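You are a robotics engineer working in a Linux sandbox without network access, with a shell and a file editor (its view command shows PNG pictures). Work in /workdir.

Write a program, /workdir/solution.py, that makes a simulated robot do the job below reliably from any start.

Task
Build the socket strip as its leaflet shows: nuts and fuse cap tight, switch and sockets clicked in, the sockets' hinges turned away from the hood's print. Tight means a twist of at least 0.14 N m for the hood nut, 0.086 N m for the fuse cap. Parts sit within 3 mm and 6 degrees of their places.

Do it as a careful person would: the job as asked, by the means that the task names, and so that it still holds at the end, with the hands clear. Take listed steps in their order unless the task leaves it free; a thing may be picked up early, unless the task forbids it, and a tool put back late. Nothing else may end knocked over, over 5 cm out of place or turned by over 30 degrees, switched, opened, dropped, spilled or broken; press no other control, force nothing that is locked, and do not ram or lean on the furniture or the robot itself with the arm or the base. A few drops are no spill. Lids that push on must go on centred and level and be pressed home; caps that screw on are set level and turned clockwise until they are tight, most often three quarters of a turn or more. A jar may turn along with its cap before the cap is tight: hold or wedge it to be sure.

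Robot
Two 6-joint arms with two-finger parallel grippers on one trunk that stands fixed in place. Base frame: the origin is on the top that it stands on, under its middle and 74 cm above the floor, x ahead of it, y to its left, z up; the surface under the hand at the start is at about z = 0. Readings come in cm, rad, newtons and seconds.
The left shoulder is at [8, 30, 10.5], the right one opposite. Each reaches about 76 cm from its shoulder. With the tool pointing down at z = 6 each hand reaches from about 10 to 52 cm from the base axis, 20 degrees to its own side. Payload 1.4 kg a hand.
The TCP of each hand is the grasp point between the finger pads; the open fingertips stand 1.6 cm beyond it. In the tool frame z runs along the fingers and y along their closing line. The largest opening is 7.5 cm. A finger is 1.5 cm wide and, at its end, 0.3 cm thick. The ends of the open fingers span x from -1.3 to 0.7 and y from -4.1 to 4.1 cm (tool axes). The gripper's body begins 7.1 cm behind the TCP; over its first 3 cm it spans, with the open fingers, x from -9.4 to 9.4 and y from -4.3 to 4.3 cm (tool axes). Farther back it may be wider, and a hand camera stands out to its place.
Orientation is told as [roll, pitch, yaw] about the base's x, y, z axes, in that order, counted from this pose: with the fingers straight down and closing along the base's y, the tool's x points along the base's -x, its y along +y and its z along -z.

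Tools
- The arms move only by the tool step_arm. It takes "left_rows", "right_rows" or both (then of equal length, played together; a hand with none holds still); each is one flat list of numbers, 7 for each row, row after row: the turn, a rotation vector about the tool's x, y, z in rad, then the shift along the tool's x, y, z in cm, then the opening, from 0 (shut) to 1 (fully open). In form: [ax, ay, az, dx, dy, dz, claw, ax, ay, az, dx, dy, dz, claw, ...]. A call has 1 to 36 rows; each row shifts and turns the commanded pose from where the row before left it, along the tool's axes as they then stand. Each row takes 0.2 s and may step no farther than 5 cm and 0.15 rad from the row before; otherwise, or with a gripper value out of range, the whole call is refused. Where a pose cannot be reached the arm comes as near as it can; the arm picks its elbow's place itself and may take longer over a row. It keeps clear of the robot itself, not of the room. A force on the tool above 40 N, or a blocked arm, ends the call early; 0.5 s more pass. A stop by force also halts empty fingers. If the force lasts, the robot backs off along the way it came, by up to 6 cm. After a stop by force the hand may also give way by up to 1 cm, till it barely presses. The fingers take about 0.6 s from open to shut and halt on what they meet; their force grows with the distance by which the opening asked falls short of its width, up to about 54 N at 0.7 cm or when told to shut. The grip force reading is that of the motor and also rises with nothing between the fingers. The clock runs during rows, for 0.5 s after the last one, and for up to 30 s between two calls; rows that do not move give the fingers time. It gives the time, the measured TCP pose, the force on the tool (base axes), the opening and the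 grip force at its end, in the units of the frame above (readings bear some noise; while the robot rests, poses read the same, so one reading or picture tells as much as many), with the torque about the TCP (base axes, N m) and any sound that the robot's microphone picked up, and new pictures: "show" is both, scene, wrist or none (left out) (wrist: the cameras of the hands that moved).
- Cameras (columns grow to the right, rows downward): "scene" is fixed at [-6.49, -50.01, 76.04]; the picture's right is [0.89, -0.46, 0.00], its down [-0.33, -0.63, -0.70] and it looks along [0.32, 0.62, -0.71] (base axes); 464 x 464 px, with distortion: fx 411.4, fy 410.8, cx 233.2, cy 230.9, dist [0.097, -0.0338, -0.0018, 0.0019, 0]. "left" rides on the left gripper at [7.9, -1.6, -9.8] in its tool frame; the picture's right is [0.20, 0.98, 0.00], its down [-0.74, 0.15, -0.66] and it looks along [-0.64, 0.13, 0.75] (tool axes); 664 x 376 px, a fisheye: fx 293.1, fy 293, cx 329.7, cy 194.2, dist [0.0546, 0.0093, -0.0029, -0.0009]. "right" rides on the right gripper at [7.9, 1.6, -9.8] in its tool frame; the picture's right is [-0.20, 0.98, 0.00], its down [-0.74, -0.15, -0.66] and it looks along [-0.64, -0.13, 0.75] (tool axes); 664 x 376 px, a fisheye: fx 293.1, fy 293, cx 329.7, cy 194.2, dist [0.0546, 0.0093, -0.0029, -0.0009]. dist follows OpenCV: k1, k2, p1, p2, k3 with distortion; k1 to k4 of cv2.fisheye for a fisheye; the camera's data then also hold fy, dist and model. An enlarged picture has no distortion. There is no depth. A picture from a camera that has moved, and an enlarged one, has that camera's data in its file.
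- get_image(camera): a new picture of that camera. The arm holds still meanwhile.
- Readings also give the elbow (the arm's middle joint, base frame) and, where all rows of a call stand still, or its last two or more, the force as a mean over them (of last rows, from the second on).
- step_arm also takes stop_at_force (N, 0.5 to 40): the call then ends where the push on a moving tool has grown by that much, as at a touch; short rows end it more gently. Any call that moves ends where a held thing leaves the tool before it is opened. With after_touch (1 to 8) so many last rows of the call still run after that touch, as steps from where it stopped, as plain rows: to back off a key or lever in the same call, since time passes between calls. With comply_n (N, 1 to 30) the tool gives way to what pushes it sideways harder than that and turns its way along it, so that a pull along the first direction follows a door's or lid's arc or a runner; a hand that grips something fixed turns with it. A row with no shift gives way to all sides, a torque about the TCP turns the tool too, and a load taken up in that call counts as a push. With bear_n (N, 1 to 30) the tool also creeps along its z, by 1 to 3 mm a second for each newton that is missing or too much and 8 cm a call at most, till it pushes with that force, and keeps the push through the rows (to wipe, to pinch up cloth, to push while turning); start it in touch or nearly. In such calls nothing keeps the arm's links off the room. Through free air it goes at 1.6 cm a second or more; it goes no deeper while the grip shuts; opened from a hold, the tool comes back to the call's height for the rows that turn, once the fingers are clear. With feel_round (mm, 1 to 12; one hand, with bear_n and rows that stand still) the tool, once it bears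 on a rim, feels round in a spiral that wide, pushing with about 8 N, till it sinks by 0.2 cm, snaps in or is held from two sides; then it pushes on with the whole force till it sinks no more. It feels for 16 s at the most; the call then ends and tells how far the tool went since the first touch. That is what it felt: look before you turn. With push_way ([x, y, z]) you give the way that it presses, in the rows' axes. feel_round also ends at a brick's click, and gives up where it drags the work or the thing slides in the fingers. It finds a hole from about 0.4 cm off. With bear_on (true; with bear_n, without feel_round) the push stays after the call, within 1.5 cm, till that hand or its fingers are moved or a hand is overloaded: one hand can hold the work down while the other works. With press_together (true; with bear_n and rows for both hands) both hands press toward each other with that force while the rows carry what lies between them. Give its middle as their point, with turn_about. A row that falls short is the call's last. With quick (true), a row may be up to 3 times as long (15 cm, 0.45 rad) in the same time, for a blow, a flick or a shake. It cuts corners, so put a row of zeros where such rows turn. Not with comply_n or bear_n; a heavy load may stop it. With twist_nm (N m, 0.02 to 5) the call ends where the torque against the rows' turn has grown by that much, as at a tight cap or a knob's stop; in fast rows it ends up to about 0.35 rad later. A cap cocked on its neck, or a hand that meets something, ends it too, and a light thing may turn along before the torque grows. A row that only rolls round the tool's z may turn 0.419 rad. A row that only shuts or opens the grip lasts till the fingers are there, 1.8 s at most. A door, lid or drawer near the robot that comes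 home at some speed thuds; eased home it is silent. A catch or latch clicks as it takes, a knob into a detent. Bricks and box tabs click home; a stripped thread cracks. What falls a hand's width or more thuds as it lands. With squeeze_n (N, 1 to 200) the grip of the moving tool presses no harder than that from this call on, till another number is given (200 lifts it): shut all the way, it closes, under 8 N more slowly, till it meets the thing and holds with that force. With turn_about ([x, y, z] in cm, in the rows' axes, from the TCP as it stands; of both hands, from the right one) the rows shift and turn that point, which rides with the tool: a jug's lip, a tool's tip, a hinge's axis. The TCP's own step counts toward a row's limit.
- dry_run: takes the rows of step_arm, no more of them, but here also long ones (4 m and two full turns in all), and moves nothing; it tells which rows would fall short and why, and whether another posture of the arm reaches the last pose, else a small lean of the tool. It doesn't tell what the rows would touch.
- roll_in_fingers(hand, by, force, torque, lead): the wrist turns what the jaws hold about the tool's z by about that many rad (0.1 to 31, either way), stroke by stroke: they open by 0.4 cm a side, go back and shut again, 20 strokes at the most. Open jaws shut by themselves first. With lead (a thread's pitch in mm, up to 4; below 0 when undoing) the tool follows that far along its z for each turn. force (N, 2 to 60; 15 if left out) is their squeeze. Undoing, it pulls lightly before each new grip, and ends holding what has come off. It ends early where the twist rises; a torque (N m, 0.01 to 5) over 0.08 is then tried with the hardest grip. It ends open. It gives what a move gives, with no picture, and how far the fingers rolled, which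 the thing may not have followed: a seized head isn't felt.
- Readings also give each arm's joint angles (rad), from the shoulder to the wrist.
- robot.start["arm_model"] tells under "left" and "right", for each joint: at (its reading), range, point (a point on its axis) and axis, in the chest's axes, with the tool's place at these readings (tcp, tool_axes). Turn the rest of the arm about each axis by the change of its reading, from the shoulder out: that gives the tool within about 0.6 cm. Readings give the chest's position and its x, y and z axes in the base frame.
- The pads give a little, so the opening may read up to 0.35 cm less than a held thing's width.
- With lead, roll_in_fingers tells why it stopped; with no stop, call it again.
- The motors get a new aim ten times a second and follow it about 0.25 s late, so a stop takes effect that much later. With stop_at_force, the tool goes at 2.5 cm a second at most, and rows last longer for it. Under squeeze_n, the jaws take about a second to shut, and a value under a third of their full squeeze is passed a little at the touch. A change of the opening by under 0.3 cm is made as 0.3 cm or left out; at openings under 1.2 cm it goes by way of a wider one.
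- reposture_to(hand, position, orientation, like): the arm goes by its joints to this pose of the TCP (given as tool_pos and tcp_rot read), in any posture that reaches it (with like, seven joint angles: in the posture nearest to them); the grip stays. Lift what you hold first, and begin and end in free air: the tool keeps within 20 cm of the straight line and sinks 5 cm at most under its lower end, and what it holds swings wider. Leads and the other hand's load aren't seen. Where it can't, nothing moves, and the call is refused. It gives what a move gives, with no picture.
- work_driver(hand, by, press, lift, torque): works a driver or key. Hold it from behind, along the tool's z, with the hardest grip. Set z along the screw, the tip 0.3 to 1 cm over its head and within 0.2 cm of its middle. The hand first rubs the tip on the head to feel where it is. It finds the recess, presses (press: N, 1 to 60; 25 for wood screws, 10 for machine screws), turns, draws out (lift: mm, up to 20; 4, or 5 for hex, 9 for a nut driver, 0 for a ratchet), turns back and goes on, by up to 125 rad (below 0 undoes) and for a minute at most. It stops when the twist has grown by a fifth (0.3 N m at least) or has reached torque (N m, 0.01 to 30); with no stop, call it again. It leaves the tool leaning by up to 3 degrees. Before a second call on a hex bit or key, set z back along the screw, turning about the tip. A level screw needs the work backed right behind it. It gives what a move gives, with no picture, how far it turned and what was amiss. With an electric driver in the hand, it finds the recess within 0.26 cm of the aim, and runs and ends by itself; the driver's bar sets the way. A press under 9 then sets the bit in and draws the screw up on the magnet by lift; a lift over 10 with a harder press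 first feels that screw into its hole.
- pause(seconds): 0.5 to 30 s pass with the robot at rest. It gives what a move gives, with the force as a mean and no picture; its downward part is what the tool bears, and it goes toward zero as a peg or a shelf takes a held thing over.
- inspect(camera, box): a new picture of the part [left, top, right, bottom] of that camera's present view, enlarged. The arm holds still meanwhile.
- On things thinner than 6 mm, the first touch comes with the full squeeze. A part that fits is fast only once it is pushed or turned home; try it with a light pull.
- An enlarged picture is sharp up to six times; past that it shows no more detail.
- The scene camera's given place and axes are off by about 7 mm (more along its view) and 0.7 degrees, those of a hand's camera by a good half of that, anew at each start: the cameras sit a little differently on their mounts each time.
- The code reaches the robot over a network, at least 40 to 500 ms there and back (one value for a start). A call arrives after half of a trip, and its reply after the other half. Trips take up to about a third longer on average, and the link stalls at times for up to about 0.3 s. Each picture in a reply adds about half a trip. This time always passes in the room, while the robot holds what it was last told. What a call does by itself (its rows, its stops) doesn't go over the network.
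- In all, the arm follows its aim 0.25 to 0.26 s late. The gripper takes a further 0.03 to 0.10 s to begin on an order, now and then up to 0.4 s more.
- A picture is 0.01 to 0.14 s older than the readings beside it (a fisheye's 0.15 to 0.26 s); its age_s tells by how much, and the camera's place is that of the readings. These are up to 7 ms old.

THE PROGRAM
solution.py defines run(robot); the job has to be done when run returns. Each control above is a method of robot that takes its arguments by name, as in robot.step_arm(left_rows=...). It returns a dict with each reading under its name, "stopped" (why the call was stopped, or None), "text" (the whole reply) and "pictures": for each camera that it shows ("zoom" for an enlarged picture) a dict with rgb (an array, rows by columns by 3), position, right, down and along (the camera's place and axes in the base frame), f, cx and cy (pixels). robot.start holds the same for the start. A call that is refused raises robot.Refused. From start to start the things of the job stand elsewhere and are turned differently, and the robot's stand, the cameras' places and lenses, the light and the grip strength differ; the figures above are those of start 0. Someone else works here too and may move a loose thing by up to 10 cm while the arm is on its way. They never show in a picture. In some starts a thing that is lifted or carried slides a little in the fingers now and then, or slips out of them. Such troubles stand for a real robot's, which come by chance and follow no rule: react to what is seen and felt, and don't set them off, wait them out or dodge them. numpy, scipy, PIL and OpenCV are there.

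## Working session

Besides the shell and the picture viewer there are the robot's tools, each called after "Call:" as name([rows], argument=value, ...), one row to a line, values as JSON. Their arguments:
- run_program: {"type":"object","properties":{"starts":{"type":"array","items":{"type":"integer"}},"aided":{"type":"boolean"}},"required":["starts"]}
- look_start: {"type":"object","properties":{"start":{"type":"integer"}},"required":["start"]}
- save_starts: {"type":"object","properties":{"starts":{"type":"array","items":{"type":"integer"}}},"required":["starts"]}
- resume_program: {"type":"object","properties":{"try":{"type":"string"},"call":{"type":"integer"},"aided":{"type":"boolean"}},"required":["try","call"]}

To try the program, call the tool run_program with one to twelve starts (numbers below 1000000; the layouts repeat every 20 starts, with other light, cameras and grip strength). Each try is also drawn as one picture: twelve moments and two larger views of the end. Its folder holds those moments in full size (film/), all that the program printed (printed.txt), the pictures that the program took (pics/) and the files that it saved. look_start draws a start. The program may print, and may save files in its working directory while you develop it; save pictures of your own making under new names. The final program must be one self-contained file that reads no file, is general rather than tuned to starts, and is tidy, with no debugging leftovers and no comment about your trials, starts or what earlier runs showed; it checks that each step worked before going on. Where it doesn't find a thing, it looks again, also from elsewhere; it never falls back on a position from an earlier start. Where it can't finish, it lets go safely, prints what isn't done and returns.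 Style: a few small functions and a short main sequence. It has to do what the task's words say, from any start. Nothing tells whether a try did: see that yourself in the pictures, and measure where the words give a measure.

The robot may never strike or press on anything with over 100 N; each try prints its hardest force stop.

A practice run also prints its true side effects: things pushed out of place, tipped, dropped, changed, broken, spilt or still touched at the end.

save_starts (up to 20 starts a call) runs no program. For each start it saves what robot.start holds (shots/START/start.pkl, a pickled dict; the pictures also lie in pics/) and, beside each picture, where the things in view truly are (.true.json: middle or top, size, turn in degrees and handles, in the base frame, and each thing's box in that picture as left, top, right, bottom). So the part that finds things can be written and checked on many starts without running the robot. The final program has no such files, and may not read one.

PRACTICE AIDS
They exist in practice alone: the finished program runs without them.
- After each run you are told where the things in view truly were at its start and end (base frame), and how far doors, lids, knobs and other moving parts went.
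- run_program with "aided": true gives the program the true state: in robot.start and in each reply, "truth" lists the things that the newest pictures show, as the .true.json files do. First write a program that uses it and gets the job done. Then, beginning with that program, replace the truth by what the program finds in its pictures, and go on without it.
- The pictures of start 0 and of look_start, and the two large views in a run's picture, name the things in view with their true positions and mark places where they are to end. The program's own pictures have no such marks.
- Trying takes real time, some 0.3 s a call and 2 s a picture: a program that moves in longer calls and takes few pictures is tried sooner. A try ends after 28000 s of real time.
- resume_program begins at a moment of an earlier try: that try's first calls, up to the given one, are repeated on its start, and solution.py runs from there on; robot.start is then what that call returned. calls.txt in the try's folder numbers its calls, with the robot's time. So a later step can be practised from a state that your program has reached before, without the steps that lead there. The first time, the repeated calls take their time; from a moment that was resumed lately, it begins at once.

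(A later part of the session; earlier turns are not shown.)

```bash
cd /workdir && ls && wc -l src/*.py
```

```text
dev
pics
runs
shots
solution.py
src
start0
   48 src/a_geometry.py
   99 src/b_solids.py
  133 src/c_shapes.py
  192 src/d_vision.py
  226 src/e_arm.py
  115 src/f_parts.py
   78 src/g_top.py
  118 src/h_scene.py
  111 src/i_motion.py
  168 src/j_plan.py
  119 src/k_search.py
  113 src/l_work.py
  191 src/m_fit.py
  167 src/n_fasten.py
   62 src/o_main.py
 1940 total
```

```bash
cd /workdir && cat src/n_fasten.py src/o_main.py
```

```text
# ---------------------------------------------------------------- the ways in which parts are fitted

TWIST = 0.2  # N m at which a nut or the cap is left
SNAP_FORCES = (34, 40, 44)


def sweep(arm, goal, tool, x):
    """Push a bar from side to side between the open fingers, so that its ends pass over their slots."""
    set_fingers(arm, 1.0)
    trace(arm, goal, tool, [(x, y, 0) for y in (0, 0.6, -0.6, 0.6, 0)], 0.12)


def nudge(arm, goal, tool, push):
    """Draw a bar along by the push with a light grip, and sweep it."""
    x = (inv(goal) @ arm.tool)[0, 3] - tool[0, 3]
    set_fingers(arm, 0, squeeze_n=6)
    trace(arm, goal, tool, [(x, 0, 0), (x + push, 0, 0)], 0.08)
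    sweep(arm, goal, tool, x + push - 0.15 * np.sign(push))


def bar_rest(scene, arm, part, goal, tool):
    """Look at a bar from where both its ends show; returns its seat, its pose from there and which ends are up."""
    ease_up(arm, 1.4)
    arm.opening = 3.5
    move(arm, goal @ shift(z=1.6) @ tool @ shift(1.5))
    picture, goal = look_at_seat(scene, arm, part)
    fits, lift = {}, FITS["bar"].entry
    for low, high in itertools.product((0, 1), repeat=2):
        frame = goal @ shift(z=lift * (low + high) / 2) @ pose(turn=(0, lift * (low - high) / (2 * part.high[0]), 0))
        fits[low, high] = scene.match(picture, Body(part.shape, frame), leeway([0.23, 0.15, 0.05], [2, 0.25, 1]))
    ends = max(fits, key=lambda ends: fits[ends].quality)
    if fits[ends].quality < FAIR:
        part.frame = flat(goal)
        raise Failure(f"the {part.name} is not to be seen at its seat")
    part.frame = fits[ends].frame
    return goal, inv(goal) @ part.frame, ends


def lay_bar(scene, arm, part):
    """Set a bar on its slots and nudge it till its own weight drops it in, one end after the other."""
    goal, near = hover(scene, arm), np.sign(arm.grip[0, 0])
    held = inv(arm.grip)
    tool = pointing((held[0, 3], 0, 0.85 + FINGERTIP), heading(held @ DOWN))
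    x, touch = -0.3 * near, held[2, 3] + FITS["bar"].entry - tool[2, 3]
    trace(arm, goal, tool, [(x, 0, touch + 1), (x, 0, touch + 0.4), (x, 0, touch - 0.1)], 0.07, 1.6)
    arm.load, part.frame = None, goal
    sweep(arm, goal, tool, x)
    push = 0.8 * near
    for _ in range(8):
        nudge(arm, goal, tool, push)
        goal, off, (low, high) = bar_rest(scene, arm, part, goal, tool)
        if not low and not high and norm(off[:2, 3]) < 0.2:
            return ease_up(arm, 1)
        push = 0.55 * (low - high) - off[0, 3] if low != high else -0.4 * np.sign(off[0, 3]) - off[0, 3]
        arm.opening = 1.3
        trace(arm, goal, tool, [(0, off[1, 3], z) for z in (1.6, 1, 0)], 0.15)
    raise Failure(f"the {part.name} does not drop into its slots")


def check_home(scene, arm, part, height):
    _, off = seating(scene, arm, part, [0, 0.5])
    if norm(off[:2, 3]) > 0.3 or off[2, 3] > height:
        raise Failure(f"the {part.name} has not gone home")


def set_in(scene, arm, part):
    """Fit a part that its own weight takes home."""
    insert(scene, arm)
    let_go(arm)
    check_home(scene, arm, part, 0.3)


def set_hood(scene, arm, part):
    if not (insert(scene, arm) or insert(scene, arm)):
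        raise Failure("the hood does not go down")
    scene.strip.frame = flat(arm.tool @ arm.grip @ inv(part.seat))
    let_go(arm)


def start_in(scene, arm, part):
    """Leave the part in its seat to be fastened, unless it is there from an earlier attempt."""
    if not part.entered:
        insert(scene, arm)
        let_go(arm)
        part.entered = True


def come_over(arm, tool):
    if norm((arm.tool - tool)[:2, 3]) > 2:
        travel(arm, tool)


def drop_fuse(scene, arm, part):
    start_in(scene, arm, part)
    part.shape = fuse_shape(side=(70, 70, 70), top=(128, 128, 128))
    come_over(arm, scene.strip.frame @ part.seat @ shift(z=2.5) @ inv(arm.grip))
    check_home(scene, arm, part, 0.6)


def stroke(arm, point, width, yaws):
    """Grip a knob at the point and turn it through the yaws, pressing down so that the strip cannot turn along.

    Returns after how many degrees the twist rose, if it did."""
    now = np.mean(yaws) + wrap(heading(arm.tool @ DOWN) - np.mean(yaws))
    back = np.linspace(now, yaws[0], 2 + int(abs(now - yaws[0]) / 8))
    arm.play([arm.solve(pointing(point, yaw)) for yaw in back] + shaking([arm.solve(pointing(point, yaws[0]))] * 5, 1.8, 0.6))
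    set_fingers(arm, 0, squeeze_n=HARDEST)
    if abs(arm.width + 0.1 - width) > 0.4:
        raise Failure("the fingers missed the knob")
    route = [pushing(arm, arm.solve(pointing(point, yaw)), 22) for yaw in yaws]
    arm.play(route[:1] * 2)
    stopped = not arm.play(route, twist_nm=TWIST)
    arm.play([arm.read])
    set_fingers(arm, width + 1.2)
    return abs(wrap(yaws[0] - heading(arm.tool @ DOWN))) if stopped else np.inf


def screw_on(scene, arm, part):
    """Fit a nut or the cap: it is tight when it is down and the twist rises again at once in a slow stroke."""
    width, stopped = HOLDS[part.kind][0].width, False
    start_in(scene, arm, part)
    arm.opening = width + 1.2
    over = apply(scene.strip.frame @ part.seat, (0, 0, 2.6 + FINGERTIP))
    come_over(arm, pointing(over, yaw_span(arm, over)[1]))
    for count in range(24):
        if stopped or count % 4 == 0:
            goal, off = seating(scene, arm, part, [0, 0.4])
            point = apply(goal, (0, 0, 0.7 + FINGERTIP))
            first, *_, last = yaw_span(arm, point)
        slowly = stopped and off[2, 3] < 0.4
        yaws = np.arange(50, -50, -3) + (first + last) / 2 if slowly else np.arange(first, last, -7.5)
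        turned = stroke(arm, point, width, yaws)
        if slowly and turned < 30:
            return ease_up(arm, 2)
        stopped = turned < np.inf
    raise Failure(f"the {part.name} does not get tight")


def snap(scene, arm):
    """Press the load home till it holds against a light pull."""
    for force in SNAP_FORCES:
        press(arm, force)
        if is_fast(scene, arm):
            return let_go(arm)
    raise Failure(f"the {arm.load.name} does not click in")


def snap_socket(scene, arm, _):
    insert(scene, arm)
    set_fingers(arm, 0, squeeze_n=HARDEST)
    snap(scene, arm)


def snap_switch(scene, arm, part):
    """The switch is carried by its rim, but pressed home by its top, with the fingertips on the rim."""
    tool = tool_for(Hold((0, 0, 2.1), heading(inv(arm.grip) @ DOWN), 2.4))
    start_in(scene, arm, part)
    arm.opening = 4
    come_over(arm, scene.strip.frame @ part.seat @ shift(z=1.5) @ tool)
    goal, off = seating(scene, arm, part, [0.1, 0.6])
    grasp(arm, goal @ shift(z=max(off[2, 3], 0)) @ tool, 2.4, HARDEST)
    arm.load, arm.grip = part, inv(arm.tool) @ part.frame
    snap(scene, arm)


FITTERS = {"bar": lay_bar, "gland": set_in, "block": set_in, "hood": set_hood, "nut": screw_on, "fuse": drop_fuse,
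           "cap": screw_on, "switch": snap_switch, "socket": snap_socket}
# ---------------------------------------------------------------- the job


def get_clear(arm):
    """Raise the hand, with nothing in its fingers but its load."""
    if not arm.load and not arm.opening:
        set_fingers(arm, min(arm.width + 0.8, WIDEST))
    if lowest(arm, arm.tool) < 6:
        ease_up(arm, min(6.5 - lowest(arm, arm.tool), 3))
        travel(arm, raised(arm, arm.tool))


def take_stock(scene, part, anew):
    """After a mishap: get the hands clear and find the strip again; to begin anew, the part is put down."""
    for arm in scene.arms:
        if arm.load and part.entered:
            release(arm)
        elif arm.load and arm.width < HOLDS[part.kind][0].width / 3:
            part.frame, arm.load = flat(arm.tool @ arm.grip), None
        get_clear(arm)
    search(scene, scene.strip)
    for arm in scene.arms:
        if anew and arm.load and part is not scene.fuse:
            set_aside(scene, arm)


def mount(scene, part):
    arm = None
    for attempt in range(5):
        try:
            if attempt:
                take_stock(scene, part, anew=attempt > 1)
            arm = arm if part.entered else fetch(scene, part)
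            FITTERS[part.kind](scene, arm, part)
            return scene.seat(part)
        except (Failure, scene.robot.Refused) as failure:
            print(f"{part.name}: {failure}")
    raise Failure(f"the {part.name} could not be fitted")


def withdraw(scene):
    """Put down whatever is still held and fold the arms up."""
    for arm in scene.arms:
        with contextlib.suppress(Failure, scene.robot.Refused):
            if arm.load and arm.load.entered:
                release(arm)
            get_clear(arm)
            if arm.load:
                set_aside(scene, arm)
            park(arm)


def run(robot):
    scene = Scene(robot)
    try:
        survey(scene)
        for part in scene.kit:
            mount(scene, part)
        print("The socket strip is built.")
    except (Failure, robot.Refused) as failure:
        print(f"Stopped: {failure}. Not fitted:", ", ".join(part.name for part in scene.kit if part not in scene.seated))
    withdraw(scene)
```

```bash
cd /workdir && cat src/m_fit.py src/l_work.py
```

```text
# ---------------------------------------------------------------- bringing parts into their seats

# Heights over the seat at which a part first meets it and at which it comes to rest, and the spacing of trial spots.
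# A part with a square foot goes in with one corner first: that corner, its dips in degrees and how far inside it starts.
Fitting = namedtuple("Fitting", "entry rest spacing corner dips insets", defaults=[(0, 0)] * 3)
FITS = {
    "bar": Fitting(0.58, 0, 0),
    "gland": Fitting(1.8, 0, 0.06, (0.13, 1.29), (12, 8), (0.14, 0.25)),
    "block": Fitting(0.5, 0.1, 0.06, (0.9, 1.9), (10, 5), (0.25, 0.25)),
    "hood": Fitting(1.9, 0, 0.1),
    "nut": Fitting(1.7, 0.6, 0.08),
    "fuse": Fitting(2.63, 1.6, 0.045),
    "cap": Fitting(0.76, 0.55, 0.055),
    "switch": Fitting(1.78, 0.7, 0.06, (0.98, 1.39), (8, 6), (0.25, 0.25)),
    "socket": Fitting(1.33, 0.2, 0.07),
}


def seat_picture(scene, arm, part):
    return arm.picture(apply(scene.strip.frame @ part.seat, (0, 0, 0.5 + FITS[part.kind].entry)),
                       min(max(part.radius + 2, 6), 12))


def look_at_seat(scene, arm, part, least=FAINT):
    """A picture of a part's seat, and where that is."""
    picture = seat_picture(scene, arm, part)
    scene.calibration.forget(scene.strip, 0.4, 2)
    strip = scene.measure(picture, scene.strip, least)
    if strip.quality < least:
        raise Failure("the strip is not where it was")
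    return picture, strip.frame @ part.seat


def sight(scene, arm, least=FAINT):
    """Look at the load and the strip together; returns where the load's seat is."""
    picture, goal = look_at_seat(scene, arm, arm.load, least)
    if not measure_load(scene, picture, 0.1, 0.7):
        look_at_load(scene, arm)
    return goal


def seating(scene, arm, part, heights):
    """Look for a part that was let go at these heights over its seat; returns the seat and its pose from there."""
    picture, goal = look_at_seat(scene, arm, part)
    spread = leeway([0.23, 0.2, 0.23], 3) if part.symmetry else leeway([0.05, 0.05, 0.23], 1)
    fit = best(scene.match(picture, Body(part.shape, goal @ shift(z=z)), spread) for z in heights)
    if fit.quality < FAIR:
        part.frame, part.entered = flat(goal), False
        raise Failure(f"the {part.name} is not to be seen at its seat")
    part.frame = fit.frame
    return goal, inv(goal) @ fit.frame


def trace(arm, goal, tool, places, step=0.1, size=1.2):
    """Shake the tool along a line of places; they are shifts of its pose in the goal's frame."""
    places = np.array(places, float)
    way = [np.linspace(a, b, 2 + int(norm(b - a) / step))[1:] for a, b in zip(places, places[1:])]
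    arm.play(shaking([arm.solve(goal @ shift(*place) @ tool) for place in np.vstack(way)], size, size))


def approach(scene, arm):
    """Carry the load to its seat; the hood stays to one side, as it would hide the strip."""
    part = arm.load
    over = shift(z=FITS[part.kind].entry + 1) @ scene.strip.frame @ part.seat @ inv(arm.grip)
    if part.kind == "hood":
        side = scene.strip.frame[:3, 1] * np.sign(scene.strip.frame[:3, 1] @ (arm.chain.foot - over[:3, 3]))
        over = raised(arm, shift(*8 * side) @ over, 6.7)
    travel(arm, over)


def hover(scene, arm):
    """Bring the load over its seat; returns where that is. In doubt, the strip is looked for from higher up."""
    approach(scene, arm)
    try:
        goal = sight(scene, arm, GOOD)
    except Failure:
        search(scene, scene.strip)
        approach(scene, arm)
        goal = sight(scene, arm)
    if arm.load.kind == "hood":
        move(arm, raised(arm, goal @ inv(arm.grip), 6.4))
        trace(arm, goal, inv(arm.grip), [(0, 0, 6), (0, 0, FITS["hood"].entry + 0.5)], 0.3)
    return goal


def is_fast(scene, arm):
    """Pull lightly at the load and set it back; returns whether the strip came along with it."""
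    def height():
        picture = seat_picture(scene, arm, arm.load)
        strip = scene.match(picture, scene.strip.body, leeway([0.2, 0.2, 0.35], [2, 2, 1]))
        return (inv(strip.frame) @ picture.tool @ arm.grip)[2, 3]
    before, start = height(), arm.tool
    ease_up(arm, 0.9)
    gained = height() - before
    arm.play(shaking(straight(arm, arm.tool, shift(z=-0.1) @ start, 0.25), 1.2, 0.8))
    return gained < 0.3


def level_way(top, bottom):
    return [shift(z=z) for z in [top] * 4 + list(np.linspace(top, bottom, 8))]


def corner_way(fit, sides):
    """Poses over the seat: a corner dips in, slides into the mouth's corner, and the part comes upright."""
    keys = np.array([(-1, 0.35, 1), (-1, -0.3, 1), (0.5, -0.35, 1), (0.6, -0.65, 0), (0.3, -0.75, 0)])
    corner, insets, dips = np.multiply(sides, [fit.corner, fit.insets, fit.dips])
    way = []
    for share in [0] * 5 + list(np.linspace(0, 4, 30)):
        inset, z, dip = (np.interp(share, range(5), column) for column in keys.T)
        way.append(shift(*corner + inset * insets, fit.entry + z) @ spin(-dip * dips[1], dip * dips[0]) @ shift(*-corner))
    return way


def corner_ways(scene, arm, goal):
    """The ways in with a corner first for which the hand has room, the best first."""
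    part, fit = arm.load, FITS[arm.load.kind]
    ways = [corner_way(fit, sides) for sides in itertools.product((1, -1), repeat=2)]
    costs = [risk(scene, arm, part, goal @ shift(z=0.15) @ way[12] @ inv(arm.grip), arm.width) for way in ways]
    upright = level_way(fit.entry + 0.4, fit.entry - 0.75)
    return [ways[index] for index in np.argsort(costs) if costs[index] < np.inf] or [upright]


def peck(arm, goal, spot, way):
    """Follow a way down on a spot of the goal with the load; returns where it has got to."""
    arm.play(shaking([arm.solve(goal @ shift(*spot) @ frame @ inv(arm.grip)) for frame in way], 1.8, 1.3))
    return (inv(goal) @ arm.tool @ arm.grip)[:3, 3]


def spiral(count, spacing):
    return spacing * np.sqrt(count) * np.array([np.cos(2.4 * count), np.sin(2.4 * count)])


def sunk(fit):
    """How far below its first touch a part is surely in the mouth of its seat."""
    return min(0.6 * (fit.entry - fit.rest), 0.33)


def tip_in(scene, arm, goal):
    """Get a square foot into the mouth of its seat, one corner first; returns where the seat is."""
    fit, ways = FITS[arm.load.kind], corner_ways(scene, arm, goal)
    for tries in range(8):
        peck(arm, goal, spiral(tries // 2, fit.spacing), ways[tries % len(ways)])
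        goal = sight(scene, arm)
        if (inv(goal) @ arm.tool @ arm.grip)[2, 3] < fit.entry - sunk(fit):
            return goal
    raise Failure(f"the {arm.load.name} does not enter its seat")


def tap_round(arm, goal):
    """Tap spot after spot with the load; returns where the seat is, and whether the load went into its mouth.

    How far a small part is from the camera is seen poorly, so the height of its first touch corrects that."""
    part, fit = arm.load, FITS[arm.load.kind]
    ray = (arm.tool @ arm.mount - arm.tool @ arm.grip)[:3, 3] * (part.radius < 2)
    bias = np.zeros(2)
    for tries in range(13 if part.kind in ("cap", "fuse") else 8):
        spot, way = spiral(max(tries - 1, 0), fit.spacing), level_way(fit.entry + 0.4, fit.entry - (0.75 if tries else 1))
        *landed, error = peck(arm, goal, spot - bias, way) - [0, 0, fit.entry]
        bias += (landed - spot) / (tries + 1.5)
        if error < -sunk(fit) * (1 if tries else 1.6):
            return goal, True
        if ray.any() and (error > 0.1 or not tries):
            goal = shift(*ray * error / ray[2]) @ goal
    return goal, False


def tap_in(scene, arm, goal):
    """Get the load into the mouth of its seat; returns where that is. The cap is in once its thread holds it."""
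    for _ in range(3):
        goal, entered = tap_round(arm, goal)
        if is_fast(scene, arm) if arm.load.kind == "cap" else entered:
            return goal
        goal = hover(scene, arm)
    raise Failure(f"the {arm.load.name} does not enter its seat")


def sink(arm, goal):
    """Work the load down from the mouth of its seat; returns whether it got to where it comes to rest."""
    fit, misses = FITS[arm.load.kind], 0
    place = (inv(goal) @ arm.tool @ arm.grip)[:3, 3]
    while place[2] > fit.rest + 0.2 and misses < 10:
        way = level_way(place[2] + 0.3 * (misses > 0), max(place[2] - 0.7, fit.rest - 0.4))
        reached = peck(arm, goal, place[:2] + spiral(misses, fit.spacing), way)
        place, misses = (reached, 0) if reached[2] < max(place[2] - 0.25, fit.rest + 0.2) else (place, misses + 1)
    return not misses


def insert(scene, arm):
    """Bring the load from wherever it is into its seat; returns whether it went all the way down."""
    goal = (tip_in if any(FITS[arm.load.kind].dips) else tap_in)(scene, arm, hover(scene, arm))
    return arm.load.kind == "cap" or sink(arm, goal)
# ---------------------------------------------------------------- picking and placing

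SQUEEZE = {"fuse": 15, "hood": 30}
HARDEST = 200


def in_fingers(arm, along, turn):
    """The covariance of the load's pose: it can slide along the pads and turn about the closing line."""
    back = np.kron(np.eye(2), arm.grip[:3, :3].T)
    return back @ leeway([along, 0.07, 0.6 * along], [0.2 + 0.25 * turn, turn, 0.5 + 0.25 * turn]) @ back.T


def measure_load(scene, picture, along, turn):
    """Fit the part in the hand; a good fit corrects the grip."""
    arm = picture.arm
    fit = scene.match(picture, Body(arm.load.shape, picture.tool @ arm.grip), in_fingers(arm, along, turn))
    seen = fit.quality > (FAINT if arm.load is scene.fuse else GOOD)
    if seen:
        arm.grip = inv(picture.tool) @ fit.frame
    return seen


def look_at_load(scene, arm):
    """Find how the load lies in the fingers, even if it has slid."""
    part = arm.load
    picture = arm.picture(apply(arm.tool @ arm.grip, (part.low + part.high) / 2), max(part.radius + 1.5, 4))
    return measure_load(scene, picture, 0.2, 1) or measure_load(scene, picture, 0.6, 10)


def grasp(arm, tool, width, squeeze):
    """Bring the open fingers round something that is so wide, and close them."""
    move(arm, shift(z=0.25) @ tool)
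    settle(arm, tool, 0.12, 2)
    if norm((arm.tool - tool)[:3, 3] * [1, 1, 0.7]) > 0.5:
        arm.snags.append(arm.read)
        raise Failure(f"the {arm.hand} hand does not get to its grip")
    set_fingers(arm, 0, squeeze_n=squeeze)
    if abs(arm.width + 0.05 - width) > 0.4:
        set_fingers(arm, min(max(width, arm.width) + 1, WIDEST))
        raise Failure(f"the {arm.hand} fingers missed their grip")


def reach_for(scene, part, grip, least):
    """Bring the open hand over a part; returns whether that is seen where it was thought to be."""
    before, tool = part.frame, tool_for(grip.hold, grip.tilt, grip.lean)
    grip.arm.opening = grip.gape
    travel(grip.arm, raised(grip.arm, part.frame @ tool, part.frame[2, 3] + part.high[2] + 1))
    if not confirm(scene, grip.arm, part, least):
        search(scene, part)
        return False
    return part.is_near(before, 1.5, 12)


def pick(scene, part, grip):
    arm = grip.arm
    grasp(arm, part.frame @ tool_for(grip.hold, grip.tilt, grip.lean), grip.hold.width, SQUEEZE.get(part.kind, 45))
    # The pads centre the part; the rest is as the hand has met it.
    ideal, met = inv(holding(part, grip)), inv(arm.tool) @ part.frame
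    along, _, down = apply(met, grip.hold.tips) - apply(ideal, grip.hold.tips)
    arm.load, arm.grip = part, shift(along, 0, down) @ ideal
    if part.frame[2, 3] > 0.2:
        ease_up(arm, 2)
    travel(arm, raised(arm, arm.tool))
    if not look_at_load(scene, arm):
        raise Failure(f"the {part.name} is not to be seen in the fingers")


def release(arm):
    """Open the fingers a little round the load."""
    part = arm.load
    part.frame, arm.load = arm.tool @ arm.grip, None
    arm.play([arm.read])
    set_fingers(arm, WIDEST if part.kind == "hood" else max(arm.width + 0.8, 1.3))


def let_go(arm):
    """Release the load and draw the fingers off it."""
    part = arm.load
    release(arm)
    ease_up(arm, apply(part.frame, part.shape.points)[:, 2].max() - lowest(arm, arm.tool) + 0.8)


def put_down(scene, arm, place):
    part = arm.load
    travel(arm, shift(z=1) @ place @ inv(arm.grip))
    arm.play(shaking(straight(arm, arm.tool, shift(z=-0.15) @ place @ inv(arm.grip), 0.2), 1.2, 0.6))
    let_go(arm)
    part.frame = flat(part.frame)


def set_aside(scene, arm):
    put_down(scene, arm, max(free_places(scene, arm.load), key=lambda place: arm.room(place @ inv(arm.grip))))


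def fetch(scene, part):
    """Take the part in a grip that can seat it, by way of a free place if need be; returns the arm."""
    least = SURE
    for _ in range(7):
        for arm in scene.arms:
            if arm.load is part:
                return arm
        if part.frame is None:
            search(scene, part)
        grip, direct = choose_grip(scene, part)
        if direct:
            part.seat = inv(scene.strip.frame) @ shift(z=-FITS[part.kind].entry) @ grip.goal
        if not reach_for(scene, part, grip, least if part.frame[2, 3] < 0.2 or part is scene.fuse else FAIR):
            least = GOOD
            continue
        pick(scene, part, grip)
        if not direct:
            put_down(scene, grip.arm, grip.goal)
    raise Failure(f"the {part.name} cannot be brought to hand")
```

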